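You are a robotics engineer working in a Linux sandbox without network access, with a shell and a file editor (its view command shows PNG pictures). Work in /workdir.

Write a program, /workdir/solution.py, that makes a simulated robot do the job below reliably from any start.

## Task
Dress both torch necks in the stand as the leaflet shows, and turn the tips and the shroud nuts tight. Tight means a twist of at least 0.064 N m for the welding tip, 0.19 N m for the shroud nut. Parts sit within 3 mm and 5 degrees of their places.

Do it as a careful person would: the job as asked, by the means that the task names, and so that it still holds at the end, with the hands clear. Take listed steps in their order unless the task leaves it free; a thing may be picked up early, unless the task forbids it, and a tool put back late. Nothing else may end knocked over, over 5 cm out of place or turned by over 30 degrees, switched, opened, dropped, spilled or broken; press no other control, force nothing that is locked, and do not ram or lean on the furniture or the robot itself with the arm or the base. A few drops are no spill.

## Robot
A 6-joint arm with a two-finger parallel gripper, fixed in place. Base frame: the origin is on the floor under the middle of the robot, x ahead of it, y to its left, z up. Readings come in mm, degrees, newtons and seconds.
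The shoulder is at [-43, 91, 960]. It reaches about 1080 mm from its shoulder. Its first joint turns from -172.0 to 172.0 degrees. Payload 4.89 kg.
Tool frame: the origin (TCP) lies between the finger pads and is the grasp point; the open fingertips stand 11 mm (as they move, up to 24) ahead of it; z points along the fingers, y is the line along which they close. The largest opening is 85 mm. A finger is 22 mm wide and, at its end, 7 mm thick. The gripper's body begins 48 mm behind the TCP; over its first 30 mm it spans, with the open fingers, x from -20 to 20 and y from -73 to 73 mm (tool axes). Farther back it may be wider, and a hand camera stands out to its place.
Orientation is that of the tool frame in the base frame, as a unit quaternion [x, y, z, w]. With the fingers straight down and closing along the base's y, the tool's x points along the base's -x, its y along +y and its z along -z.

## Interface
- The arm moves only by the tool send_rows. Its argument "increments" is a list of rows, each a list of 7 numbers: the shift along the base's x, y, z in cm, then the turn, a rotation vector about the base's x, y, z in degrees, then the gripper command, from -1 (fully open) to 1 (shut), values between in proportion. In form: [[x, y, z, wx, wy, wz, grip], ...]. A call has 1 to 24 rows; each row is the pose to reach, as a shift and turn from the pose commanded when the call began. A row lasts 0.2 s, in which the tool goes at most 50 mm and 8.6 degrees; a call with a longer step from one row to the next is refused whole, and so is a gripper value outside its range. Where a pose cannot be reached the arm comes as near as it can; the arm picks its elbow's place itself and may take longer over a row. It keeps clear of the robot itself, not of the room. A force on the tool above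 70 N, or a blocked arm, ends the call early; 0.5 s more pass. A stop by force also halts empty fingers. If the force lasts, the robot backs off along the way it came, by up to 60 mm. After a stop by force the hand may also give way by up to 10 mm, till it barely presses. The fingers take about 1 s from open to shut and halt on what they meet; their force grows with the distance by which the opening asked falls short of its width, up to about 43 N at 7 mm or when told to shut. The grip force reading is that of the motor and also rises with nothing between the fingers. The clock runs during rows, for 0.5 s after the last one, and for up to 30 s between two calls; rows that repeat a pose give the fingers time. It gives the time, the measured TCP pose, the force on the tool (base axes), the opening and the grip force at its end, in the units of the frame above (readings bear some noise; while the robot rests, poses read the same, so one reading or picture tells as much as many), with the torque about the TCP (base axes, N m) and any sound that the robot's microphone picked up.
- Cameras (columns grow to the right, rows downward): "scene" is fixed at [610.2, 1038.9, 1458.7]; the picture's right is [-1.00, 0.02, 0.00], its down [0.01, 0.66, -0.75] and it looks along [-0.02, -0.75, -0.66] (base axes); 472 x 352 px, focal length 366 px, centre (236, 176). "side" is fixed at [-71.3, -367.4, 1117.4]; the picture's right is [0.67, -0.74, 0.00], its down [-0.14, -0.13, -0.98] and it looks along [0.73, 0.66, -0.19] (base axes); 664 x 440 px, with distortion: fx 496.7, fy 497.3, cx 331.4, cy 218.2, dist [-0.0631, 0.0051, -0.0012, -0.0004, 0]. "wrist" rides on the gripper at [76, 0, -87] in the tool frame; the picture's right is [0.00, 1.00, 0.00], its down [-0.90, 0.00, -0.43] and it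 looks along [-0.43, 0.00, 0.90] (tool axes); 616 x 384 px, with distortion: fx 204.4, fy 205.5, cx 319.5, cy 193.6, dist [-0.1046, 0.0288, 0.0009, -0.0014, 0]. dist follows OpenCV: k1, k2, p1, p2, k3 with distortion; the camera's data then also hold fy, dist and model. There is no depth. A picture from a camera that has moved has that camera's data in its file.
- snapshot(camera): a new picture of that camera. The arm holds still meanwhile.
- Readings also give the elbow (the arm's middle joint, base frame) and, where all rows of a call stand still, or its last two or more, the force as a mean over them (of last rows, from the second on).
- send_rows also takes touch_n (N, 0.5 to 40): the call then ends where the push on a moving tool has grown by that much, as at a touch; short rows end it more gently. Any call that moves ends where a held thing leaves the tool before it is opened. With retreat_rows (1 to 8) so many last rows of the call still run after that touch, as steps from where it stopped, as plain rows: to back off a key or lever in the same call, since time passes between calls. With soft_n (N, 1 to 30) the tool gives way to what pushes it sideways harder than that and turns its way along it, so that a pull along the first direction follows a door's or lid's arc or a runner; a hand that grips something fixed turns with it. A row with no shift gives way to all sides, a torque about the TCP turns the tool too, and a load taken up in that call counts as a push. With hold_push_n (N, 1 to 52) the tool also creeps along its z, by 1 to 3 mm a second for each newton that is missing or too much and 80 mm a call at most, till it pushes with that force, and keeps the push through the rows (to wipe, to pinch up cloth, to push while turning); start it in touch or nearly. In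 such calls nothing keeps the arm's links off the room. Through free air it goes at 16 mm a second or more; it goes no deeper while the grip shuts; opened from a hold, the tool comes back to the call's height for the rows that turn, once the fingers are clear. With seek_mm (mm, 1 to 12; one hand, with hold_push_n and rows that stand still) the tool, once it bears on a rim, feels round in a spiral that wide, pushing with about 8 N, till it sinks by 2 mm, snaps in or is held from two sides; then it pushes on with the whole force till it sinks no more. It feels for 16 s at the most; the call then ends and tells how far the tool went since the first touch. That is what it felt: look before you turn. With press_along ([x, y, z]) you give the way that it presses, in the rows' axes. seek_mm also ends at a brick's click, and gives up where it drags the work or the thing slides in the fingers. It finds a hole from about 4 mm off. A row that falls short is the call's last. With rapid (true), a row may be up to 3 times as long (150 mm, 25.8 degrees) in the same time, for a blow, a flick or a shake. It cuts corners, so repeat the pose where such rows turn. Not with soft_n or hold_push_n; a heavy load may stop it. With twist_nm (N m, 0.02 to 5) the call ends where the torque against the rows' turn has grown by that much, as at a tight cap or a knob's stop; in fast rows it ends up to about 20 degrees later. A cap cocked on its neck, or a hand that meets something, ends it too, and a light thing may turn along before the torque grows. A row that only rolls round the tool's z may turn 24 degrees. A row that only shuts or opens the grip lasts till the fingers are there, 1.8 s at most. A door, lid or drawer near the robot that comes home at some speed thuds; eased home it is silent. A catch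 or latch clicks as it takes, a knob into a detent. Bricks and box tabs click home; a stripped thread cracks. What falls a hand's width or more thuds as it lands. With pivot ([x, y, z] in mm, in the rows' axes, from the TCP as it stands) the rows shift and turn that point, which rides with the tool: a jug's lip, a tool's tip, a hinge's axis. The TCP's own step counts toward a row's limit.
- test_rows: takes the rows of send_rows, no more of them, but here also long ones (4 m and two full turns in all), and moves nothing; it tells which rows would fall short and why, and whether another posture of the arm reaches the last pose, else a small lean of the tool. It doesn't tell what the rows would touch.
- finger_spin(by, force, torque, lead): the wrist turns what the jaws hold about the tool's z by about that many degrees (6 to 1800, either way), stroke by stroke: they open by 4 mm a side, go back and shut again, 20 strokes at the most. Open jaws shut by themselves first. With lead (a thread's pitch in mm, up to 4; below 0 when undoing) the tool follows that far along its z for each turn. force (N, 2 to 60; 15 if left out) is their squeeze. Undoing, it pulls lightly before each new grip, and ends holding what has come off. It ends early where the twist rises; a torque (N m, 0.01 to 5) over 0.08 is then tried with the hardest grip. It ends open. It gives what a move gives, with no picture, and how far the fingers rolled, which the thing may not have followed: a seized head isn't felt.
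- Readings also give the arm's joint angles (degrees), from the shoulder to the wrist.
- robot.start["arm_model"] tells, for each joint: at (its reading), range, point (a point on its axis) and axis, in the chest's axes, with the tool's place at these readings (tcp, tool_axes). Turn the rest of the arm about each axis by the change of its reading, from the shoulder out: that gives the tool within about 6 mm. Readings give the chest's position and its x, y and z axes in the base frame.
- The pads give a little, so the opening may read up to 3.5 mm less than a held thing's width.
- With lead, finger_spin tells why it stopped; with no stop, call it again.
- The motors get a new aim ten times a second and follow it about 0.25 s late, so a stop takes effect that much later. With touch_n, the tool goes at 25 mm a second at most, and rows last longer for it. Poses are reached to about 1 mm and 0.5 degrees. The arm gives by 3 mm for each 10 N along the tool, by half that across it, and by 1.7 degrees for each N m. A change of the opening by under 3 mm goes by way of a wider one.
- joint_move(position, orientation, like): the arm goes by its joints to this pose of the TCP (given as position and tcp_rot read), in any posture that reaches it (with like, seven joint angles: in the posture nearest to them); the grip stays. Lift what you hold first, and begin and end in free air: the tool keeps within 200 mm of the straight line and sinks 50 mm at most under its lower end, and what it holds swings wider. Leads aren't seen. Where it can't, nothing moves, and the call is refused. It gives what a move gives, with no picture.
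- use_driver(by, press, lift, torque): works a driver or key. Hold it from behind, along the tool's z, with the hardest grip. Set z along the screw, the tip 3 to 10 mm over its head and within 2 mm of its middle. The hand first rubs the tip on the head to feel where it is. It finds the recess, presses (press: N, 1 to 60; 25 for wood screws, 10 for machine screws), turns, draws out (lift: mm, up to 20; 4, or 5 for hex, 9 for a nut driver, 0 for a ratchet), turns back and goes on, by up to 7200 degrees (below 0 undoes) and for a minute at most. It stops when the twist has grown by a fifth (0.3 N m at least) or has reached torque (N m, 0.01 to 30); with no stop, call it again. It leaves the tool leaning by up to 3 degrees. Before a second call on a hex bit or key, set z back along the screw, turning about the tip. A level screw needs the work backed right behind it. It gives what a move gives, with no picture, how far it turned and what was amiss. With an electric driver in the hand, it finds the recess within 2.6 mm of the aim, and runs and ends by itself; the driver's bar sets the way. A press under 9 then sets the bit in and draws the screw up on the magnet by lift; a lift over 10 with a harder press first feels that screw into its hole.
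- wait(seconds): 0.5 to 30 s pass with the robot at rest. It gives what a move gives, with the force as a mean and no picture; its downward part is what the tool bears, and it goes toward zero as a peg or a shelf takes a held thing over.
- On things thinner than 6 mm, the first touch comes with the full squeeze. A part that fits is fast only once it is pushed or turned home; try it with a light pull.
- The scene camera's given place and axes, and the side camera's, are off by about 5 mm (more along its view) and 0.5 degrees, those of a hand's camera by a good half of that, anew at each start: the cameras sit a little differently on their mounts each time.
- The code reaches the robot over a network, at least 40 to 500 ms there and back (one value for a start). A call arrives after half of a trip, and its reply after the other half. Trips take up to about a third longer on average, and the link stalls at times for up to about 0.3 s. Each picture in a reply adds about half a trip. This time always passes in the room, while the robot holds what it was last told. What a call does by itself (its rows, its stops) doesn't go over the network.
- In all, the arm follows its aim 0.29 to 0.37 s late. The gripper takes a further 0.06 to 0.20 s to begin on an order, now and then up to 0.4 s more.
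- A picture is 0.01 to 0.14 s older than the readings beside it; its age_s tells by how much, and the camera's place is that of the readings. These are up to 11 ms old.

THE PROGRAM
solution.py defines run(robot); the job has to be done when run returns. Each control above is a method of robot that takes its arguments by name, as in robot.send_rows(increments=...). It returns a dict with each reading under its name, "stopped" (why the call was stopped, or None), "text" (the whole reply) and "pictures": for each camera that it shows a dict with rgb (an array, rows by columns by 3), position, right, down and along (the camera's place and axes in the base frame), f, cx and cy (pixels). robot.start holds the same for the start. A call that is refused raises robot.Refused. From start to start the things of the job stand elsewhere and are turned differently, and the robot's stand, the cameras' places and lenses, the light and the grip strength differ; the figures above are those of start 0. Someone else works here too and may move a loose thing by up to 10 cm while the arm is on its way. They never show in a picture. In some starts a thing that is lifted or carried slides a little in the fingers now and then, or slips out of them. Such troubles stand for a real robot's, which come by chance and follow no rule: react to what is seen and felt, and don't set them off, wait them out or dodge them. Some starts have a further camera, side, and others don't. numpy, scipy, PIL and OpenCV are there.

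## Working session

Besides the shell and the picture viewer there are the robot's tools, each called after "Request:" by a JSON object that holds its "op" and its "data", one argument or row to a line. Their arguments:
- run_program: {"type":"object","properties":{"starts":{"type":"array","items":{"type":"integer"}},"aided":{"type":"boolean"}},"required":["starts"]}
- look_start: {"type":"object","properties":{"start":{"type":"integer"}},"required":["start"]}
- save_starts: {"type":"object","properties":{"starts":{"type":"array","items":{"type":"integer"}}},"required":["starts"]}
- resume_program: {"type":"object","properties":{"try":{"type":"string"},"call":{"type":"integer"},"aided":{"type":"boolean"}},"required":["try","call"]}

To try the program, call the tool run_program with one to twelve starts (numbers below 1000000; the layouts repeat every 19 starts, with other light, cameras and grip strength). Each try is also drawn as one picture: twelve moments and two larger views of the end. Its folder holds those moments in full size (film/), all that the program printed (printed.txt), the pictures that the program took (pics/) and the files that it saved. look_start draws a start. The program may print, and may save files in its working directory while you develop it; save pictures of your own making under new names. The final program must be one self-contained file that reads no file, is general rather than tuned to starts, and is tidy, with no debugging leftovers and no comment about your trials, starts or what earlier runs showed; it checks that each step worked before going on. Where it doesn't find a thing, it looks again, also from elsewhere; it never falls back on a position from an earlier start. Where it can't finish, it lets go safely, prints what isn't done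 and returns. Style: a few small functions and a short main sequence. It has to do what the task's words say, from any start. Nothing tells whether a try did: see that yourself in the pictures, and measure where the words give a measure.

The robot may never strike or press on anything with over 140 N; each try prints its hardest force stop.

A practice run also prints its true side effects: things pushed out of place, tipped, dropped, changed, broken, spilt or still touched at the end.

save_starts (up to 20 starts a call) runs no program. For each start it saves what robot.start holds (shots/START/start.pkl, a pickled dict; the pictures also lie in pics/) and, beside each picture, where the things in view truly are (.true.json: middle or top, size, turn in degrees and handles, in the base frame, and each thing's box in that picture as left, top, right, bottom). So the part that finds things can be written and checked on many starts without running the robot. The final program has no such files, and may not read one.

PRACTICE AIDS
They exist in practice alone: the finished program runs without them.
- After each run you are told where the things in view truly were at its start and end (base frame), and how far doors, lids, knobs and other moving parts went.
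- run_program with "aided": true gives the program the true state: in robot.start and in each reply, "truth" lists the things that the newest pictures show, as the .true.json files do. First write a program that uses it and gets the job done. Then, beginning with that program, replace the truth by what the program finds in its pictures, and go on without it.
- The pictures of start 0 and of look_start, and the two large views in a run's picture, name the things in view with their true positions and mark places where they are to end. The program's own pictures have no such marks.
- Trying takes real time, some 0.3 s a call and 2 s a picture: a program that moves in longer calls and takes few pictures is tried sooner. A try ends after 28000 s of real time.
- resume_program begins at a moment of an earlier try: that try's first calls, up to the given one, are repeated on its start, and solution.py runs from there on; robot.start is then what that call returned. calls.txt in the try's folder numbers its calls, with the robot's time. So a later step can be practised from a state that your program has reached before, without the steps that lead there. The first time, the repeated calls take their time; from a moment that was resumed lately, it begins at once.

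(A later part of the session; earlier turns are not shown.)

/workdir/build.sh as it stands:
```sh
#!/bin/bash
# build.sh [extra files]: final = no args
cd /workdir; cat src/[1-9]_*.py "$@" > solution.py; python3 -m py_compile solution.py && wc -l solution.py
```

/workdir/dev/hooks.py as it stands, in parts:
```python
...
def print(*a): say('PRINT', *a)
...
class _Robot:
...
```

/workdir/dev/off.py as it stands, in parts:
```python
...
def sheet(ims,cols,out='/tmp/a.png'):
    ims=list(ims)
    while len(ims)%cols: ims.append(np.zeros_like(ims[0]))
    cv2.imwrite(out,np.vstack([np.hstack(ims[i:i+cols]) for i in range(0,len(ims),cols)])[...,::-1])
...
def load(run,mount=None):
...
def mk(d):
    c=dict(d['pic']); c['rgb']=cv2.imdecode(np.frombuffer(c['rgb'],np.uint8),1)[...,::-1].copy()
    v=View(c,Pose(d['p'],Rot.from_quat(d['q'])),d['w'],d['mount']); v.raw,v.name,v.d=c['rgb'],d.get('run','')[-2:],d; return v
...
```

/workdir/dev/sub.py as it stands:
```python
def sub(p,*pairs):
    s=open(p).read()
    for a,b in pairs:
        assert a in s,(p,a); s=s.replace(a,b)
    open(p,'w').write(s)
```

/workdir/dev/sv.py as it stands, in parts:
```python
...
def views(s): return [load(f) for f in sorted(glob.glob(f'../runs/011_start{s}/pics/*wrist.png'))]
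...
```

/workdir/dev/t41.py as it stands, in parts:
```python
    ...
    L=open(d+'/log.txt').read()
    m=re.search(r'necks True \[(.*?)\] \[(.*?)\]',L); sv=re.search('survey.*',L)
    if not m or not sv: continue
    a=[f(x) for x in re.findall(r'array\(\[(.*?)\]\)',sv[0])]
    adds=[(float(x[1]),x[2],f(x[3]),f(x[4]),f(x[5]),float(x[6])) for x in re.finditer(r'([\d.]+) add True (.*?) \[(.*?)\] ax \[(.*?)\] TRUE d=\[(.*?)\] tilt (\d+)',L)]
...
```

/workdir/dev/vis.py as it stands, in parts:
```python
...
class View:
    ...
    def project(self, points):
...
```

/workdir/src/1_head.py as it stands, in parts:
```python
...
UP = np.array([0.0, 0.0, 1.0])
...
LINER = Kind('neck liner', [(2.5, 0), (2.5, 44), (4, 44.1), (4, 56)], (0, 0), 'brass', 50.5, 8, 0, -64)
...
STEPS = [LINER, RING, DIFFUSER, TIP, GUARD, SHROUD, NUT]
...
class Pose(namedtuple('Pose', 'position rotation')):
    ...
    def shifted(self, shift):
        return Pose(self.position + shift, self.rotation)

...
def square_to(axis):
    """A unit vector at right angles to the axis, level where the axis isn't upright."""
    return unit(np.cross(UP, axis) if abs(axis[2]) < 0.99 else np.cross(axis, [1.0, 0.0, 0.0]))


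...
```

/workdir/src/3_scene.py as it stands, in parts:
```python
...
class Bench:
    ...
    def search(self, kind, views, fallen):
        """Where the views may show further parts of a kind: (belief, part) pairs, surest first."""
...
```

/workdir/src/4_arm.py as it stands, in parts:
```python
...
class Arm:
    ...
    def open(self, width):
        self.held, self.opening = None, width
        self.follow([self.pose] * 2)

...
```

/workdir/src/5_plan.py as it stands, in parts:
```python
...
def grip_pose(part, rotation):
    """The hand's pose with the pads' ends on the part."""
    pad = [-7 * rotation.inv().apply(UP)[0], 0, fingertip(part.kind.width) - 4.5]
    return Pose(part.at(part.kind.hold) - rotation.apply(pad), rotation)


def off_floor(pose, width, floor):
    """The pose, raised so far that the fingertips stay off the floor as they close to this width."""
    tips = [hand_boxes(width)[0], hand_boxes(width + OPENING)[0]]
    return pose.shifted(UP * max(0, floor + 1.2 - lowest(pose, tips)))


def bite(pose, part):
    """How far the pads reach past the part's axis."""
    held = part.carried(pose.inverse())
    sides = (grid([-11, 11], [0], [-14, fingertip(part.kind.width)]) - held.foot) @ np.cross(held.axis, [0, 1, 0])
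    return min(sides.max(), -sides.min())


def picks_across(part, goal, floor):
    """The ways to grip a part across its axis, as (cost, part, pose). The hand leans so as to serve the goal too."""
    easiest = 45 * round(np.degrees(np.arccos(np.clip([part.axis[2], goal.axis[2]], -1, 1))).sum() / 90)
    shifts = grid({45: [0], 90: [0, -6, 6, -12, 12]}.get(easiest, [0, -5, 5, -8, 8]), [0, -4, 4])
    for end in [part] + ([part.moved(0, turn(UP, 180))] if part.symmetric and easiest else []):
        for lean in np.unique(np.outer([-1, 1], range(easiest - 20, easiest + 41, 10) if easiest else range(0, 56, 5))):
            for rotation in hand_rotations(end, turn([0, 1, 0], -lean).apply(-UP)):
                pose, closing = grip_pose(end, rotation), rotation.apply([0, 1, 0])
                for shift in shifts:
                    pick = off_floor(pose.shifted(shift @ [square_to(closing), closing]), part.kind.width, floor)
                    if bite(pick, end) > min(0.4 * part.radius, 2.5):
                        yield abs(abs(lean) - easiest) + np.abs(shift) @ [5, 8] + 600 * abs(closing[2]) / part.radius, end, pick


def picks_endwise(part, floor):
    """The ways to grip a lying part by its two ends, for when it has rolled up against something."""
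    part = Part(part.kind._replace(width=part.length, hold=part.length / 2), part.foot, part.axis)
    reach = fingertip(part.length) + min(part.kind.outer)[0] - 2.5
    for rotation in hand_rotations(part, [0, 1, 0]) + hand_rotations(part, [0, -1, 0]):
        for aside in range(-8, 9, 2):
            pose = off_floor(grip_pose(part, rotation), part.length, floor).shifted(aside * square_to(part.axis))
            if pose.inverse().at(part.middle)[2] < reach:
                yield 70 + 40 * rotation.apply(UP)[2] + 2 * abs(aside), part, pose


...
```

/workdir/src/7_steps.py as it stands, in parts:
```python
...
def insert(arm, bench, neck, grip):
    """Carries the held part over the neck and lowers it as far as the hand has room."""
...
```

```bash
cd /workdir; for s in 208 209 211 213; do grep -v "search\|on neck" runs/033_start$s/log.txt | grep -B6 -A3 "fingers missed" | cut -c1-150; t=$(grep "fingers missed" runs/033_start$s/log.txt | head -1 | awk '{print $1}'); awk -v t=$t '$1>t-13 && $1<=t' runs/033_start$s/moves.txt | cut -c1-200; echo; done
```

```text
 473.2   entered [0. 0.] F [-0.24 -0.21  0.03]
 477.1   lowered [719.8 310.4 866.7] F [ 0.  -0.9  0.3]
 481.7 ## insulator ring real 603
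 481.7  plan axis [ 0.  0. -1.] w 22 roll -13 -20
 492.9   belief 0.60 insulator ring [553.1 407.3 747.2] ax [0. 0. 1.] TRUE d=[1.1 0.3 0.2] tilt 0
 492.9  plan axis [ 0.  0. -1.] w 22 roll -12 -20
 506.7 PRINT Trying again: the fingers missed the insulator ring.
 563.6   belief 0.57 insulator ring [586.8 479.7 747.2] ax [0. 0. 1.] TRUE d=[-0.2  0.7  0.2] tilt 0
 563.6 add True insulator ring [586.8 479.7 747.2] ax [0. 0. 1.] TRUE d=[-0.2  0.7  0.2] tilt 0
 563.6  plan axis [ 0.  0. -1.] w 22 roll 119 115
497.0 take joint_move 0 {} [553.1 407.3 826.5] [553.1, 407.2, 826.7] F [-0.9, -0.4, -0.5] M [-0.03, 0.03, -0.04] w 34.0 j6 12.6 
500.1 take send_rows 12 {'touch_n': 6} [] [553.2, 407.4, 769.9] F [0.0, -0.1, 0.4] M [0.02, 0.0, -0.01] w 34.0 j6 12.6 
501.0 take joint_move 0 {} [553.1 407.3 766.5] [553.2, 407.5, 766.9] F [0.2, 0.2, 0.3] M [-0.01, 0.05, 0.0] w 34.0 j6 12.6 
502.7 take send_rows 2 {} [] [553.2, 407.5, 767.0] F [0.09, 0.01, -0.07] M [0.04, 0.0, -0.02] w 0.1 j6 12.6 
504.4 take send_rows 2 {} [] [553.1, 407.5, 766.9] F [-0.09, -0.13, -0.06] M [0.0, 0.01, 0.0] w 34.3 j6 12.6 
506.7 take send_rows 8 {} [] [552.9, 407.1, 826.8] F [0.0, 1.2, 0.1] M [0.03, 0.02, 0.02] w 34.3 j6 12.6 

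 621.9 PRINT Trying again: dev drop.
 685.5   belief 0.68 gas diffuser [899.4 379.5 750.2] ax [0. 0. 1.] TRUE d=[-0.6  0.5  0.2] tilt 0
 685.5 add True gas diffuser [899.4 379.5 750.2] ax [0. 0. 1.] TRUE d=[-0.6  0.5  0.2] tilt 0
 685.5  plan axis [ 0.09 -0.   -1.  ] w 22 roll 133 118
 701.0   belief 0.66 gas diffuser [899.  379.9 750.2] ax [0. 0. 1.] TRUE d=[-1.   0.9  0.2] tilt 0
 701.0  plan axis [ 0.09 -0.   -1.  ] w 22 roll 133 133
 721.8 PRINT Trying again: the fingers missed the gas diffuser.
 778.3   belief 0.69 gas diffuser [935.9 470.1 750.2] ax [0. 0. 1.] TRUE d=[-0.1  0.1  0.2] tilt 0
 778.3 add True gas diffuser [935.9 470.1 750.2] ax [0. 0. 1.] TRUE d=[-0.1  0.1  0.2] tilt 0
 778.3  plan axis [ 0.  0. -1.] w 22 roll 113 119
711.0 take joint_move 0 {} [898.1 380.5 828.5] [897.6, 380.3, 828.7] F [0.5, -0.1, -0.5] M [0.02, -0.04, 0.01] w 34.5 j6 -133.1 
714.4 take send_rows 12 {'touch_n': 6} [] [898.0, 381.0, 771.3] F [0.8, -0.1, -0.9] M [0.0, -0.01, 0.01] w 34.5 j6 -133.1 
715.5 take joint_move 0 {} [898.1 380.5 768.5] [898.0, 381.1, 768.3] F [-0.9, 0.3, -0.1] M [0.01, 0.01, 0.02] w 34.5 j6 -133.1 
717.4 take send_rows 2 {} [] [898.0, 381.1, 768.4] F [-0.13, -0.05, -0.16] M [0.02, 0.0, 0.01] w 0.1 j6 -133.1 
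719.3 take send_rows 2 {} [] [898.0, 381.1, 768.4] F [0.1, -0.16, 0.11] M [0.02, 0.04, -0.01] w 34.2 j6 -133.1 
721.8 take send_rows 8 {} [] [898.5, 380.8, 828.0] F [0.1, 0.1, 0.4] M [0.01, -0.02, 0.0] w 34.2 j6 -133.1 

1118.1   entered [0. 0.] F [ 0.01  0.09 -0.09]
1120.0   lowered [669.4 409.6 900. ] F [ 0.1 -0.5  2.4]
1124.8 ## spatter guard real 1113
1124.8  plan axis [ 0.26  0.   -0.97] w 22 roll 147 133
1136.6   belief 0.61 spatter guard [790.7 616.8 746.9] ax [0. 0. 1.] TRUE d=[-1.3 -0.2 -0.1] tilt 0
1136.6  plan axis [ 0.26  0.   -0.97] w 22 roll 147 149
1153.1 PRINT Trying again: the fingers missed the spatter guard.
1207.8   belief 0.60 spatter guard [733.6 643.9 746.9] ax [0. 0. 1.] TRUE d=[-0.4 -0.1 -0.1] tilt 0
1207.8 add True spatter guard [733.6 643.9 746.9] ax [0. 0. 1.] TRUE d=[-0.4 -0.1 -0.1] tilt 0
1207.8  plan axis [-0.09  0.   -1.  ] w 22 roll 10 123
1143.5 take joint_move 0 {} [787.5 616.8 827. ] [787.6, 617.1, 826.6] F [-0.4, -0.8, -0.4] M [-0.02, 0.0, 0.0] w 34.8 j6 -146.7 
1146.6 take send_rows 12 {'touch_n': 6} [] [787.3, 616.8, 770.2] F [-0.1, 0.0, 0.3] M [0.02, -0.01, -0.02] w 34.8 j6 -146.7 
1147.5 take joint_move 0 {} [787.5 616.8 767. ] [787.1, 616.7, 767.0] F [-0.9, -1.1, 0.6] M [0.02, 0.0, 0.0] w 34.8 j6 -146.7 
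1149.2 take send_rows 2 {} [] [787.1, 616.7, 767.0] F [-0.02, -0.04, 0.14] M [0.02, -0.01, 0.01] w 0.1 j6 -146.7 
1150.8 take send_rows 2 {} [] [787.1, 616.7, 767.1] F [0.03, -0.06, -0.03] M [-0.01, 0.03, 0.0] w 34.0 j6 -146.7 
1153.1 take send_rows 8 {} [] [787.9, 617.4, 826.4] F [-0.4, -0.3, -0.2] M [-0.01, 0.0, 0.03] w 34.0 j6 -146.7 

 384.5   entered [0. 0.] F [-0.01 -0.04  0.05]
 390.6   lowered [720.2 339.8 901.1] F [-0.8 -0.2 -0.2]
 403.9 ## insulator ring real 411
 403.9  plan axis [ 0.  0. -1.] w 22 roll 122 140
 419.3   belief 0.60 insulator ring [623.  448.5 747. ] ax [0. 0. 1.] TRUE d=[-0.  -0.5  0. ] tilt 0
 419.3  plan axis [ 0.  0. -1.] w 22 roll 122 125
 437.4 PRINT Trying again: the fingers missed the insulator ring.
 498.0   belief 0.61 insulator ring [628.6 502.7 747. ] ax [0. 0. 1.] TRUE d=[-0.4 -0.3  0. ] tilt 0
 498.0 add True insulator ring [628.6 502.7 747. ] ax [0. 0. 1.] TRUE d=[-0.4 -0.3  0. ] tilt 0
 498.0  plan axis [ 0.  0. -1.] w 22 roll 149 125
425.8 take joint_move 0 {} [623.  448.5 826.3] [623.2, 448.3, 826.7] F [0.0, -0.4, -0.4] M [0.01, 0.02, 0.05] w 34.2 j6 -122.3 
429.3 take send_rows 12 {'touch_n': 6} [] [622.7, 449.6, 769.4] F [0.4, -0.3, 0.4] M [0.01, 0.03, -0.04] w 34.2 j6 -122.2 
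430.6 take joint_move 0 {} [623.  448.5 766.3] [622.7, 448.5, 766.3] F [0.8, 1.2, 0.1] M [-0.02, -0.01, 0.0] w 34.2 j6 -122.3 
432.7 take send_rows 2 {} [] [622.7, 448.5, 766.2] F [0.06, -0.11, 0.07] M [0.04, 0.0, 0.0] w 0.0 j6 -122.3 
434.7 take send_rows 2 {} [] [622.7, 448.5, 766.2] F [0.06, -0.1, 0.09] M [-0.04, 0.02, 0.0] w 34.3 j6 -122.3 
437.4 take send_rows 8 {} [] [623.0, 448.6, 827.4] F [0.0, 0.9, 0.0] M [-0.01, -0.02, -0.01] w 34.3 j6 -122.3 
```

```bash
cd /workdir; python - <<'E'
import sys; sys.path.insert(0,'dev')
from sub import sub
s=open('src/5_plan.py').read()
a=s.index("                pose, closing = grip_pose(end"); b=s.index("def picks_endwise")
s=s[:a]+'''                pose, closing = off_floor(grip_pose(end, rotation), part.kind.width, floor), rotation.apply([0, 1, 0])
                cost, aside = abs(abs(lean) - easiest) + 600 * abs(closing[2]) / part.radius, square_to(closing)
                if bite(pose, end) > min(0.4 * part.radius, 2.5):
                    for shift in shifts:
                        yield cost + np.abs(shift) @ [5, 8], end, pose.shifted(shift @ [aside, np.cross(aside, UP)])


'''+s[b:]
open('src/5_plan.py','w').write(s)
E
echo 'STEPS[:] = [LINER]' > /tmp/only.py; ./build.sh dev/hooks.py /tmp/only.py; awk '$2>283 && $2<295' runs/033_start206/calls.txt;  cd dev; export OMP_NUM_THREADS=1;  python t37.py 3 & python t37.py 14; wait; python t29.py 033_start206
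```

```text
1376 solution.py
123 283.1 s send_rows
124 285.0 s send_rows
125 286.1 s send_rows
126 287.7 s send_rows
127 291.4 s send_rows
3
     15s
     [820. 261.]
     [820. 141.]
     insulator ring [958. 488.] [ 20. 899.  27. -25.   4.   9.] lean 25 clear 9 179
14
     17s
     [770. 460.]
     [770. 340.]
     insulator ring [892. 600.] [ 28. 901.  27. -25.   1.   2.] lean 25 clear 11 185
     gas diffuser [774. 588.] [ 32. 895.  49.  -5.  -1. -16.] lean 5 clear 71 196
     spatter guard [844. 531.] [ 27. 895.  45. -10.  -2. -11.] lean 10 clear 19 170
033_start206 base [ 60.    0.1 960. ] neck liner [736.1 258.1 743.5] []
   PLAN None   all, hand free, reachable, all ok [42  0 42  0] least overlap 83.2 0s
   PLAN (array([ 0.77, -0.  ,  0.64]), 5)   all, hand free, reachable, all ok [448   0 424   0] least overlap 4.3 3s
```

Request:
{"op": "resume_program", "data": {
  "try": "033_start206",
  "call": 127,
  "aided": true
}}

```text
start 206: the program ran to its end; ended at 291 s after 0 calls; force stops 0; side effects: none; picture: runs/034_start206/film.png
truly, at the start (base frame, mm): insulator ring middle [793.0, 361.0, 747.0], turned 140.0 degrees; gas diffuser middle [725.0, 473.0, 750.0], turned -3.0 degrees; spatter guard middle [504.0, 290.0, 747.0], turned 54.0 degrees; gas shroud middle [725.0, 173.0, 776.0], turned 17.0 degrees; insulator ring middle [660.0, 562.0, 747.0], turned 118.0 degrees; gas diffuser middle [748.0, 301.0, 750.0], turned 77.0 degrees; spatter guard middle [700.0, 653.0, 747.0], turned -77.0 degrees; gas shroud middle [558.0, -130.0, 776.0], turned -28.0 degrees; welding tip middle [742.0, 21.0, 802.0], turned 17.0 degrees; shroud nut middle [512.0, 111.0, 748.0], turned -149.0 degrees; welding tip middle [755.0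, -22.0, 802.0], turned 17.0 degrees; shroud nut middle [592.0, 247.0, 748.0], turned -68.0 degrees; tip holder middle [735.0, 43.0, 764.0], turned -73.0 degrees
truly, at the end (base frame, mm): neck liner middle [735.0, 258.0, 743.0], turned 147.0 degrees; insulator ring middle [793.0, 361.0, 747.0], turned 140.0 degrees; gas diffuser middle [725.0, 473.0, 750.0], turned -3.0 degrees; spatter guard middle [504.0, 290.0, 747.0], turned 54.0 degrees; gas shroud middle [725.0, 173.0, 776.0], turned 17.0 degrees; neck liner middle [729.0, 64.0, 772.0], turned -73.0 degrees; insulator ring middle [660.0, 562.0, 747.0], turned 118.0 degrees; gas diffuser middle [748.0, 301.0, 750.0], turned 77.0 degrees; spatter guard middle [700.0, 653.0, 747.0], turned -77.0 degrees; gas shroud middle [558.0, -130.0, 776.0], turned -28.0 degrees; welding tip middle [742.0, 21.0, 802.0], turned 17.0 degrees; shroud nut middle [512.0, 111.0, 748.0], turned -149.0 degrees; welding tip middle [755.0, -22.0, 802.0], turned 17.0 degrees; shroud nut middle [592.0, 247.0, 748.0], turned -68.0 degrees; leaflet middle [955.0, 363.0, 873.0], turned -93.0 degrees; tip holder middle [735.0, 43.0, 764.0], turned -73.0 degrees
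```

```bash
cd /workdir; cat runs/034_start206/log.txt; ls dev
```

```text
   0.0 EXC Traceback (most recent call last):
  File "solution.py", line 1374, in run
    try: _run(_Robot(robot)); say('END real %.0f' % (_t.time() - _G['t0']))
         ~~~~^^^^^^^^^^^^^^^
  File "solution.py", line 1285, in run
    arm, bench = Arm(robot), Bench()
                 ~~~^^^^^^^
  File "solution.py", line 1370, in _init2
    def _init2(s, robot): _init(s, robot); _G['arm'] = s
                          ~~~~~^^^^^^^^^^
  File "solution.py", line 700, in __init__
    self.camera = self.pose.inverse().at(robot.start['pictures']['wrist']['position'])
                                         ~~~~~~~~~~~~~~~~~~~~~~~^^^^^^^^^
KeyError: 'wrist'

bore.py
cam.py
col.py
drop.py
exp_arm.py
exp_base.py
hooks.py
lay.py
m1.py
m2.py
m3.py
mont.py
off.py
over.py
quick.py
sub.py
sum.sh
sv.py
t1.py
t10.py
t11.py
t12.py
t13.py
t14.py
t15.py
t16.py
t17.py
t18.py
t19.py
t2.py
t20.py
t21.py
t22.py
t23.py
t24.py
t25.py
t26.py
t27.py
t28.py
t29.py
t3.py
t30.py
t31.py
t32.py
t33.py
t34.py
t35.py
t36.py
t37.py
t38.py
t39.py
t4.py
t40.py
t41.py
t42.py
t5.py
t6.py
t7.py
t8.py
t9.py
vis.py
```

```bash
cd /workdir; cat > dev/resume.py <<'E'

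STEPS[:] = [LINER]
_ri = _Robot.__init__
def _ri2(s, robot):
    _ri(s, robot); s.start = dict(robot.wait(seconds=0.5)); s.start['pictures'] = robot.snapshot(camera='wrist')['pictures']
    s.start['arm_model'] = {'point': [[60, 0, 0]]}
_Robot.__init__ = _ri2
E
./build.sh dev/hooks.py dev/resume.py
```

```text
1382 solution.py
```

Request:
{"op": "resume_program", "data": {
  "try": "033_start206",
  "call": 127,
  "aided": true
}}

```text
start 206: the program ran to its end; ended at 700 s after 210 calls; force stops 0; side effects: none; picture: runs/035_start206/film.png
truly, at the start (base frame, mm): insulator ring middle [793.0, 361.0, 747.0], turned 140.0 degrees; gas diffuser middle [725.0, 473.0, 750.0], turned -3.0 degrees; spatter guard middle [504.0, 290.0, 747.0], turned 54.0 degrees; gas shroud middle [725.0, 173.0, 776.0], turned 17.0 degrees; insulator ring middle [660.0, 562.0, 747.0], turned 118.0 degrees; gas diffuser middle [748.0, 301.0, 750.0], turned 77.0 degrees; spatter guard middle [700.0, 653.0, 747.0], turned -77.0 degrees; gas shroud middle [558.0, -130.0, 776.0], turned -28.0 degrees; welding tip middle [742.0, 21.0, 802.0], turned 17.0 degrees; shroud nut middle [512.0, 111.0, 748.0], turned -149.0 degrees; welding tip middle [755.0, -22.0, 802.0], turned 17.0 degrees; shroud nut middle [592.0, 247.0, 748.0], turned -68.0 degrees; tip holder middle [735.0, 43.0, 764.0], turned -73.0 degrees
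truly, at the end (base frame, mm): neck liner middle [670.0, 240.0, 840.0], turned 166.0 degrees; insulator ring middle [793.0, 361.0, 747.0], turned 140.0 degrees; gas diffuser middle [725.0, 473.0, 750.0], turned -3.0 degrees; spatter guard middle [504.0, 290.0, 747.0], turned 54.0 degrees; gas shroud middle [725.0, 173.0, 776.0], turned 17.0 degrees; insulator ring middle [660.0, 562.0, 747.0], turned 118.0 degrees; gas diffuser middle [748.0, 301.0, 750.0], turned 77.0 degrees; spatter guard middle [700.0, 653.0, 747.0], turned -77.0 degrees; gas shroud middle [558.0, -130.0, 776.0], turned -28.0 degrees; welding tip middle [742.0, 21.0, 802.0], turned 17.0 degrees; shroud nut middle [512.0, 111.0, 748.0], turned -149.0 degrees; welding tip middle [755.0, -22.0, 802.0], turned 17.0 degrees; shroud nut middle [592.0, 247.0, 748.0], turned -68.0 degrees; tip holder middle [735.0, 43.0, 764.0], turned -73.0 degrees; leaflet middle [955.0, 363.0, 873.0], turned -93.0 degrees
```

```bash
cd /workdir; cut -c1-150 runs/035_start206/log.txt
```

```text
 391.0 necks True [670.76 359.89 876.23] [670.66 239.94 876.23] 119.94 mount [-1.46  1.53 -0.87  0.22 -0.25  0.12]
 413.2 holder (array([736.71,  41.91, 740.23]), array([-0.31,  0.95,  0.  ])) (array([735.71,  42.91, 740.23]), array([ 0.29, -0.96,  0.  ])) [0.6, 0.
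 413.2 survey: missing [] holder (array([735.71,  42.91, 740.23]), array([ 0.29, -0.96,  0.  ])) leaflet (array([859.71, 374.91, 740.23]), array([-0.0
 413.2 ## neck liner real 57
 413.2  plan axis [ 0.  0. -1.] w 8 roll -118 -125
 426.2   match 0.23 neck liner [717.  112.5 772.1] ax [0. 0. 1.] TRUE d=[-12.   48.5   0.1] tilt 0
 426.2 PRINT Trying again: the neck liner is no longer where it was.
 443.5   on neck False
 464.0 search neck liner True [(0.56, [736.0, 257.0, 744.0], 0.0), (0.56, [736.0, 257.0, 744.0], 0.0), (0.22, [605.0, 243.0, 744.0], 0.0), (0.16, [729
 494.3   belief 0.57 neck liner [735.8 258.  743.7] ax [-0.53 -0.85  0.04] TRUE d=[0.8 0.  0.7] tilt 88
 494.3 add True neck liner [735.8 258.  743.7] ax [-0.53 -0.85  0.04] TRUE d=[0.8 0.  0.7] tilt 88
 494.3  plan NONE neck liner [735.8 258.  743.7] ax [-0.53 -0.85  0.04]
 494.3  plan axis [ 0.  0. -1.] w 8 roll 126 115
 505.2   match 0.60 neck liner [728.9  64.3 772.1] ax [0. 0. 1.] TRUE d=[-0.1  0.3  0.1] tilt 0
 505.2  plan axis [ 0.  0. -1.] w 8 roll 126 130
 532.8   held [0. 0. 0.] TRUE d=[-0.3  0.6 -0. ] tilt 0
 536.1   entered [0. 0.] F [ 0.18 -0.17 -0.26]
 541.2   lowered [670.5 360.4 901.1] F [-1.9 -0.8  1.9]
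 552.3   on neck True
 552.3 ## neck liner real 112
 552.3  plan NONE neck liner [735.8 258.  743.7] ax [-0.53 -0.85  0.04]
 552.3  plan axis [0.94 0.   0.34] w 5 roll 40 58
 566.5   match 0.59 neck liner [735.8 258.  743.7] ax [-0.53 -0.85  0.04] TRUE d=[0.8 0.  0.7] tilt 88
 566.5  plan axis [0.94 0.   0.34] w 5 roll 40 40
 626.9   belief 0.58 neck liner [515.  431.4 743.7] ax [-0.19 -0.98  0.04] TRUE d=[ 1.  -0.6  0.7] tilt 88
 626.9 add True neck liner [515.  431.4 743.7] ax [-0.19 -0.98  0.04] TRUE d=[ 1.  -0.6  0.7] tilt 88
 626.9  plan axis [-0.71  0.   -0.71] w 8 roll -122 -150
 638.8   match 0.54 neck liner [515.  431.4 743.7] ax [-0.19 -0.98  0.04] TRUE d=[ 1.  -0.6  0.7] tilt 88
 638.8  plan axis [-0.71  0.   -0.71] w 8 roll -122 -150
 668.3   held [0. 0. 0.] TRUE d=[0.5 0.2 0.1] tilt 1
 671.7   entered [0. 0.] F [-0.05  0.16  0.02]
 676.6   lowered [681.3 258.9 897.9] F [0.4 0.4 0.1]
 698.2   on neck True
 698.2 PRINT Both necks are dressed, and their tips and nuts are tight.
 699.7 END real 167
```

```bash
cd /workdir; grep -h "^ *[0-9.]* holder" runs/0[23]*/log.txt | grep -o "\[0\.[0-9]*, 0\.[0-9]*, 0\.[0-9]*, 0\.[0-9]*\]" | tr -d '[],' | awk '{a=($1<$2?$1:$2); b=($3<$4?$3:$4); print a, b}' | sort -k2 -n | head -12; grep -h "  match .*\(liner\|tip\)" runs/0{2[5-9],3}*/log.txt | awk '{print $3,$5}' | sort -n | head -12; grep -h "  belief .*tilt 0" runs/0{26,28,30}*/log.txt | sort -k3 -n | head -8 | cut -c1-140
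```

```text
0.48 0.34
0.49 0.37
0.52 0.37
0.52 0.37
0.53 0.37
0.53 0.37
0.48 0.38
0.48 0.38
0.48 0.38
0.49 0.38
0.52 0.38
0.53 0.38
0.22 liner
0.22 tip
0.23 liner
0.23 liner
0.35 liner
0.37 tip
0.37 tip
0.38 tip
0.38 tip
0.39 liner
0.39 tip
0.39 tip
 795.8   belief 0.00 spatter guard [893.8 287.1 747.2] ax [0. 0. 1.] TRUE d=[-58.2 -74.9   0.2] tilt 0
 818.1   belief 0.00 spatter guard [631.5 256.1 747.1] ax [0. 0. 1.] TRUE d=[-55.5  65.1   0.1] tilt 0
1416.6   belief 0.00 shroud nut [ 218.  -237.9  759.5] ax [ 0.7  -0.72 -0.01] TRUE d=[-687.   -54.9  -81.5] tilt 0
1611.2   belief 0.00 shroud nut [ 927.5 -221.6  760.5] ax [-0.71  0.7   0.05] TRUE d=[ 22.5 -38.6 -80.5] tilt 0
1639.5   belief 0.00 shroud nut [ 925.3 -222.6  749.8] ax [-0.7   0.71 -0.01] TRUE d=[ 20.3 -39.6 -91.2] tilt 0
1673.2   belief 0.00 shroud nut [ 205.6 -249.9  762.1] ax [-0.7   0.71 -0.09] TRUE d=[-699.4  -66.9  -78.9] tilt 0
1767.4   belief 0.00 shroud nut [ 728.9 -550.2  761.5] ax [ 0.99 -0.14 -0.01] TRUE d=[-60.1 128.8  13.5] tilt 0
1792.5   belief 0.00 shroud nut [ 481.1 -168.6  760.9] ax [-0.86  0.5   0.12] TRUE d=[-423.9   14.4  -80.1] tilt 0
```

```bash
cd /workdir; f=$(grep -l "1416.6   belief 0.00 shroud nut" runs/0*/log.txt); echo $f; awk '$1>1250' $f | cut -c1-230 | head -40; grep -v "on neck" runs/033_start214/log.txt | awk '$1<800' | cut -c1-200 | tail -28
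```

```text
runs/028_start106/log.txt
1290.2   belief 0.08 shroud nut [ 770.  -289.7  761.2] ax [ 0.79  0.62 -0.01] TRUE d=[-135.  -106.7  -79.8] tilt 0
1336.6 search shroud nut True [(0.55, [205.0, -252.0, 761.0], 0.0), (0.53, [789.0, -679.0, 748.0], 1.0), (0.53, [789.0, -678.0, 748.0], 1.0), (0.51, [206.0, -257.0, 761.0], 0.0)]
1389.5   belief 0.63 shroud nut [ 789.  -678.7  747.8] ax [-0.03  0.04  1.  ] TRUE d=[-0.   0.3 -0.2] tilt 0
1389.5 add False shroud nut [ 789.  -678.7  747.8] ax [-0.03  0.04  1.  ] TRUE d=[-0.   0.3 -0.2] tilt 0
1416.6   belief 0.00 shroud nut [ 218.  -237.9  759.5] ax [ 0.7  -0.72 -0.01] TRUE d=[-687.   -54.9  -81.5] tilt 0
1439.2   belief 0.04 shroud nut [ 132.3 -342.4  758.9] ax [-0.7   0.71 -0.1 ] TRUE d=[-656.7  336.6   10.9] tilt 0
1477.3   belief 0.01 shroud nut [ 771.2 -294.4  773.1] ax [-0.74 -0.68 -0.03] TRUE d=[-133.8 -111.4  -67.9] tilt 0
1523.4 search shroud nut True [(0.46, [789.0, -677.0, 748.0], 1.0), (0.4, [781.0, -670.0, 761.0], 0.0), (0.38, [879.0, -428.0, 761.0], 0.0), (0.33, [190.0, -261.0, 761.0], -0.0)]
1578.1   belief 0.64 shroud nut [ 789.1 -678.9  747.9] ax [-0.04  0.04  1.  ] TRUE d=[ 0.1  0.1 -0.1] tilt 0
1578.1 add False shroud nut [ 789.1 -678.9  747.9] ax [-0.04  0.04  1.  ] TRUE d=[ 0.1  0.1 -0.1] tilt 0
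1611.2   belief 0.00 shroud nut [ 927.5 -221.6  760.5] ax [-0.71  0.7   0.05] TRUE d=[ 22.5 -38.6 -80.5] tilt 0
1639.5   belief 0.00 shroud nut [ 925.3 -222.6  749.8] ax [-0.7   0.71 -0.01] TRUE d=[ 20.3 -39.6 -91.2] tilt 0
1673.2   belief 0.00 shroud nut [ 205.6 -249.9  762.1] ax [-0.7   0.71 -0.09] TRUE d=[-699.4  -66.9  -78.9] tilt 0
1673.2 PRINT Trying again: no shroud nut is at hand.
1692.6   on neck False
1720.0 search shroud nut True [(0.42, [725.0, -554.0, 761.0], 0.0), (0.33, [676.0, -564.0, 761.0], -0.0), (0.27, [753.0, -519.0, 748.0], 1.0), (0.21, [911.0, -368.0, 748.0], -1.0)]
1767.4   belief 0.00 shroud nut [ 728.9 -550.2  761.5] ax [ 0.99 -0.14 -0.01] TRUE d=[-60.1 128.8  13.5] tilt 0
1792.5   belief 0.00 shroud nut [ 481.1 -168.6  760.9] ax [-0.86  0.5   0.12] TRUE d=[-423.9   14.4  -80.1] tilt 0
1817.8   belief 0.00 shroud nut [ 683.9 -574.6  761.6] ax [ 0.39  0.9  -0.18] TRUE d=[-105.1  104.4   13.6] tilt 0
1839.8   belief 0.00 shroud nut [ 738.  -516.5  763.9] ax [ 0.92 -0.32 -0.24] TRUE d=[-51.  162.5  15.9] tilt 0
1890.2 search shroud nut True [(0.55, [204.0, -254.0, 761.0], 0.0), (0.55, [789.0, -679.0, 748.0], 1.0), (0.55, [789.0, -678.0, 748.0], 1.0), (0.52, [205.0, -257.0, 761.0], 0.0)]
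1949.1   belief 0.00 shroud nut [ 217.4 -238.6  759.2] ax [ 0.7  -0.72 -0.02] TRUE d=[-687.6  -55.6  -81.8] tilt 0
1971.7   belief 0.03 shroud nut [ 138.  -337.7  759.3] ax [-0.69  0.72 -0.06] TRUE d=[-651.   341.3   11.3] tilt 0
1998.2   belief 0.07 shroud nut [ 266.4 -162.7  759.8] ax [ 0.25  0.97 -0.  ] TRUE d=[-638.6   20.3  -81.2] tilt 0
2025.0   belief 0.62 shroud nut [ 788.8 -678.7  748. ] ax [-0.04  0.05  1.  ] TRUE d=[-0.2  0.3  0. ] tilt 0
2025.0 add True shroud nut [ 788.8 -678.7  748. ] ax [-0.04  0.05  1.  ] TRUE d=[-0.2  0.3  0. ] tilt 0
2025.0  plan axis [-0.34 -0.   -0.94] w 41 roll 37 111
2041.9   belief 0.54 shroud nut [ 788.8 -678.7  748. ] ax [-0.04  0.05  1.  ] TRUE d=[-0.2  0.3  0. ] tilt 0
2041.9  plan axis [-0.34 -0.   -0.94] w 41 roll 37 31
2072.9   held [0. 0. 0.] TRUE d=[ 0.3 -0.3  0.7] tilt 4
2076.1   entered [0. 0.] F [ 0.02 -0.01 -0.75]
2081.8   lowered [ 816.5 -267.9  866.5] F [-0.2 -1.  -0.5]
2095.4    spin fingers rolled: 900.0|strokes: 7 [820.0, -268.4, 865.0]
2167.9    spin fingers rolled: 161.0|strokes: 4|stopped: the twist at the wrist rose  [820.5, -268.4, 865.7]
2204.8    tighten True 6 [0.21, 0.19, 0.14, 0.19, 0.26, 0.37] w 40.6
2208.7 PRINT Both necks are dressed, and their tips and nuts are tight.
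2210.1 END real 2350
 178.9 ## neck liner real 200
 178.9  plan axis [ 0.  0. -1.] w 8 roll -117 -122
 195.4   match 0.55 neck liner [883.2  90.3 771.9] ax [0. 0. 1.] TRUE d=[-0.8 -0.7 -0.1] tilt 0
 195.4  plan axis [ 0.  0. -1.] w 8 roll -117 -122
 225.5   held [0. 0. 0.] TRUE d=[ 0.1 -0.1 -0. ] tilt 0
 228.8   entered [0. 0.] F [-0.25 -0.15 -0.1 ]
 234.1   lowered [770.1 360.3 902.5] F [ 0.9 -1.9 -0.2]
 255.6 ## neck liner real 279
 255.6  plan axis [ 0.  0. -1.] w 8 roll 126 142
 270.6   match 0.53 neck liner [875.   46.5 771.9] ax [0. 0. 1.] TRUE d=[-0.   0.5 -0.1] tilt 0
 270.6  plan axis [ 0.  0. -1.] w 8 roll 126 127
 289.4 DEV DROP neck liner [833.32 139.81 835.06]
 291.2 PRINT Trying again: dev drop.
 319.8 search neck liner True [(0.29, [760.0, 546.0, 744.0], 0.0), (0.19, [725.0, 290.0, 756.0], 0.0), (0.08, [745.0, 243.0, 756.0], 0.0), (0.02, [903.0, -69.0, 744.0], 0.0)]
 356.2   belief 0.00 neck liner [723.7 246.  755.5] ax [0.   1.   0.04] TRUE d=[ -46.3 -114.   -84.5] tilt 0
 380.3   belief 0.00 neck liner [753.1 520.9 743.5] ax [0.55 0.83 0.04] TRUE d=[-16.9 160.9 -96.5] tilt 0
 429.6 search neck liner True [(0.25, [741.0, 280.0, 787.0], 0.0), (0.22, [332.0, 115.0, 744.0], 0.0), (0.15, [333.0, 381.0, 744.0], 0.0), (0.13, [333.0, 428.0, 744.0], 0.0)]
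 483.5   belief 0.10 neck liner [743.6 248.3 786.5] ax [-0.    1.    0.04] TRUE d=[ -26.4 -111.7  -53.5] tilt 0
 508.9   belief 0.00 neck liner [848.7  66.2 752.7] ax [ 0.21  0.96 -0.19] TRUE d=[ -4.3 -29.8 -15.3] tilt 0
 533.1   belief 0.00 neck liner [328.9 150.1 748.3] ax [ 0.04 -0.99  0.15] TRUE d=[-441.1 -209.9  -91.7] tilt 0
 559.0   belief 0.00 neck liner [329.8 320.4 745.7] ax [-0.05  0.99 -0.08] TRUE d=[-440.2  -39.6  -94.3] tilt 0
 600.6 search neck liner True [(0.05, [925.0, -11.0, 744.0], 0.0), (0.04, [923.0, -13.0, 744.0], 0.0), (0.03, [880.0, -22.0, 792.0], 0.0), (0.03, [925.0, -0.0, 744.0], 0.0)]
 600.6 PRINT Trying again: no neck liner is at hand.
 656.2 search neck liner True []
 703.7 search neck liner True [(0.23, [332.0, 116.0, 744.0], 0.0), (0.16, [333.0, 381.0, 744.0], 0.0), (0.16, [333.0, 384.0, 744.0], 0.0), (0.14, [332.0, 394.0, 744.0], 0.0)]
 751.5   belief 0.00 neck liner [328.7 146.8 743.5] ax [-0.03 -1.    0.04] TRUE d=[-441.3 -213.2  -96.5] tilt 0
 777.5   belief 0.00 neck liner [329.5 322.8 745.4] ax [-0.05  0.99 -0.1 ] TRUE d=[-440.5  -37.2  -94.6] tilt 0
 797.0   belief 0.00 neck liner [329.9 433.6 743.5] ax [ 0.   -1.    0.04] TRUE d=[-440.1   73.6  -96.5] tilt 0
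```

```bash
cd /workdir; cat > dev/t43.py <<'E'
from off import *
import re
f=lambda s:np.array(s.replace(',',' ').split(),float)
L=open('../runs/028_start106/log.txt').read(); a=[f(x) for x in re.findall(r'array\(\[(.*?)\]\)',re.search('survey.*',L)[0])]
p=np.array([789,-679,740])-a[2]; print(a[2],a[3],p@np.cross(UP,a[3]),p@a[3])
ims=[]
for run,ts in (('028_start106',[1389.5]),('033_start214',[319.8,312,305])):
    fh=open(f'../runs/{run}/views.pk','rb'); D=[]
    while True:
        try: D.append(pickle.load(fh))
        except Exception: break
    for t in ts:
        d=min(D,key=lambda d:abs(d['t']-t)); v=mk(d); im=v.raw.copy(); print(d['t'],[(x['centre'],x['tilt']) for x in d['truth'] if x['name']=='neck liner'])
        if run[2]=='8':
            for uv in v.project(a[2]+np.linspace(-250,250,30)[:,None]*a[3]): cv2.circle(im,tuple(map(int,uv)),2,(0,255,0),-1)
        ims.append(im)
sheet(ims,2)
E
cd dev; python t43.py; grep "add True neck" ../runs/033_start214/log.txt
```

```text
[ 994.72 -270.62  740.13] [-0.66 -0.75  0.  ] 115.2408 442.0602
1389.5 []
319.8 [([770.0, 360.0, 840.0], 0), ([853.0, 96.0, 768.0], 0)]
312.7 [([770.0, 360.0, 840.0], 0), ([853.0, 96.0, 768.0], 0)]
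305.8 [([770.0, 360.0, 840.0], 0), ([853.0, 96.0, 768.0], 0)]
 882.9 add True neck liner [853.2  96.3 768. ] ax [0. 0. 1.] TRUE d=[0.2 0.3 0. ] tilt 0
```

View /tmp/a.png

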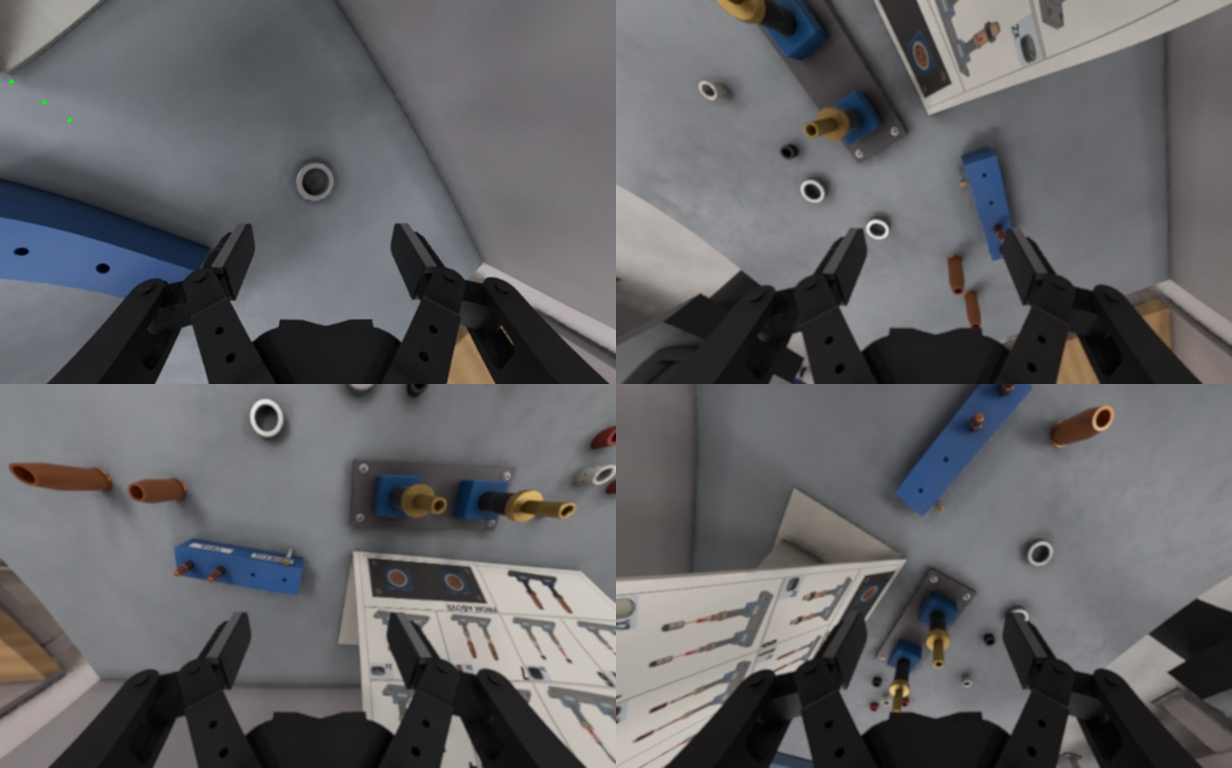

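```bash
cd /workdir; ./build.sh; cp solution.py backup/solution_036.py; python -m pyflakes solution.py 2>&1 | head; awk 'length>130' solution.py | wc -l; grep -n -i "truth\|dev\|debug\|trial\|start [0-9]\|open(" solution.py | grep -v "arm.open\|self.open\|def open"; grep -n "#" solution.py | cut -c1-170; python - <<'E'
import ast,re
s=open('/workdir/solution.py').read(); t=ast.parse(s)
F=[n for n in ast.walk(t) if isinstance(n,ast.FunctionDef)]
print(len(F),sorted([(n.end_lineno-n.lineno+1,n.name) for n in F])[-6:])
names=[n.name for n in F]+[x.id for n in t.body if isinstance(n,ast.Assign) for x in ast.walk(n.targets[0]) if isinstance(x,ast.Name)]
print([n for n in names if len(re.findall(r'\b'+n+r'\b',s))<2])
E
```

```text
1297 solution.py
python3.13: No module named pyflakes
6
17:DOWN = Rot.from_quat([0, 1, 0, 0])      # the fingers straight down
19:WRIST_RADIUS, FOREARM_RADIUS, HOUSING = 52, 60, 35       # a joint's housing juts out sideways
21:# A turned part: its outer profile as (radius, height) from the foot up, the radius of its bore
22:# at foot and top, and its paint. It is gripped `width` wide at the height `hold`. Its foot
23:# enters the close fit at `mouth` and comes to rest at `seat`, both counted from the neck's top.
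24:# A thread takes it further down by `depth`, at `pitch` a turn, and is tight from `twist` (N m) on.
40:BENCH_HEIGHT = 740      # nominal; measured anew from the necks
42:PLATE, BLOCK, HOLDER = (230, 94, 12), (50, 50, 43), (180, 44, 48)    # length, width, height
44:LEAFLET = (420, 193, 265)                                            # width, lean, height
45:BENCH_DEPTH = 395       # from the stand to the wall behind it, at the least
46:OPENING = 12            # the fingers open this much wider than a part
47:HEADROOM = 95           # over the bench; no loose part stands higher
48:HOVER = 60              # the hand looks at a part from this far over its grip
49:SURE, LIKELY, FAINT = 0.38, 0.28, 0.13      # beliefs that a part is there
50:CELL = 3                # of the maps made from the pictures
53:# A way to move a part: the hand's pose where it lies, the part in the tool frame, and the hand's pose at its goal.
180:        [(-11, y, z - 7), (11, y + 8, z)],                    # fingertip
181:        [(-11, y, z - 38), (11, y + 15, z - 7)],              # pad
182:        [(-20, y, z - 54), (20, y + 30, z - 36)],             # knuckle
183:        [(-20, y, -50), (20, min(y + 45, 73), z - 52)],       # links
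184:        [(-21, 0, -100), (21, 73, -48)],                      # palm
185:        *[[(-x, 0, -305), (x, y, -78)] for x, y in ((42, 24), (34.5, 34.5), (24, 42))],     # round body and wrist
186:        [(-58, 0, -122), (100, 20, -76)],                     # camera and bracket
200:# ---------------------------------------------------------------- seeing
449:# ---------------------------------------------------------------- the bench and what is on it
638:# ---------------------------------------------------------------- moving
810:# ---------------------------------------------------------------- choosing a grip
911:# ---------------------------------------------------------------- looking about
1049:# ---------------------------------------------------------------- handling a part
1218:# ---------------------------------------------------------------- the job
129 [(23, 'screw'), (23, 'survey'), (24, 'take'), (24, 'travel'), (27, 'outline'), (39, 'fit')]
['run']
```

```bash
cd /workdir; awk 'length>126 {print FILENAME": "$0}' src/[1-7]_*.py; tail -c 50 solution.py | od -c | tail -3
```

```text
src/2_vision.py:         around = view.likeness(part.kind.paint, grey, view.project(piece.middle + unit(surface) * (piece.radius + piece.length)))
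src/3_scene.py:         return [Part(kind, middle + UP * (HOLDER[2] - sunk) + step * k, UP, along if kind is TIP else None, sunk) for k in (0.5, 1.5)]
src/3_scene.py:         heights = [np.all(np.abs((places - base[:2]) @ np.array([along, np.cross(UP, along)]).T[:2]) < np.divide(size[:2], 2), -1)
src/3_scene.py:         free = ((places - edge[:2]) @ np.cross(UP, along)[:2] < 3) | (np.abs((places - edge[:2]) @ along[:2]) > LEAFLET[0] * 0.6)
src/3_scene.py:         places = middle[:2] + grid(np.arange(-250, 251, 20), np.arange(-260, -100, 20)) @ np.array([along, np.cross(UP, along)])[:, :2]
src/3_scene.py:                 found.append((best_views(views, np.r_[place, self.floor(place) + height], 3), self.resting(kind, place, fallen)))
src/4_arm.py:     """Balls (x, y, z, radius) that cover the arm from wrist to elbow; None unless it reaches the pose with so much to spare."""
src/4_arm.py:     if not (200 < span < UPPER_ARM + FOREARM - spare and reach > 230 and abs(roll) < 160 and pose.rotation.apply(UP)[2] < -0.3):
src/4_arm.py:         route = [poses[i + 1].at_height(heights[i + 1]) for i in np.searchsorted(way, [*np.arange(step, way[-1], step), way[-1], way[-1]])]
src/5_plan.py:             and all(arm_balls(pose.shifted(UP * rise), arm.base, max(4, 0.75 * margin)) is not None for rise in (0, HOVER + 10))
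src/5_plan.py:     ranked = [(cost + crowding, margin, i) for i, cost in enumerate(costs) for margin, crowding in ((12, 0), (6, 12), (3, 35), (1, 80))]
src/6_look.py:     if abs(np.linalg.norm(necks[0].foot - necks[1].foot) - NECK_SPACING) > 4 or min(match(views, neck) for neck in necks) < 0.25:
src/6_look.py:     return belief(views, part, bench.grey), part.moved(0, turn(heading(0), 180)) if part.symmetric and part.axis[2] < -0.7 else part
src/7_steps.py:     if (hover.rotation * arm.pose.rotation.inv()).magnitude() > 0.1 or np.linalg.norm(hover.position - arm.pose.position) > 15:
src/7_steps.py:         parts = sorted((part for part in bench.loose if part.kind is kind), key=lambda part: np.linalg.norm(part.middle - goal.middle))
0000040   i   o   n   [   2   ]       +       H   O   V   E   R   )  \n
0000060  \n  \n
0000062
```

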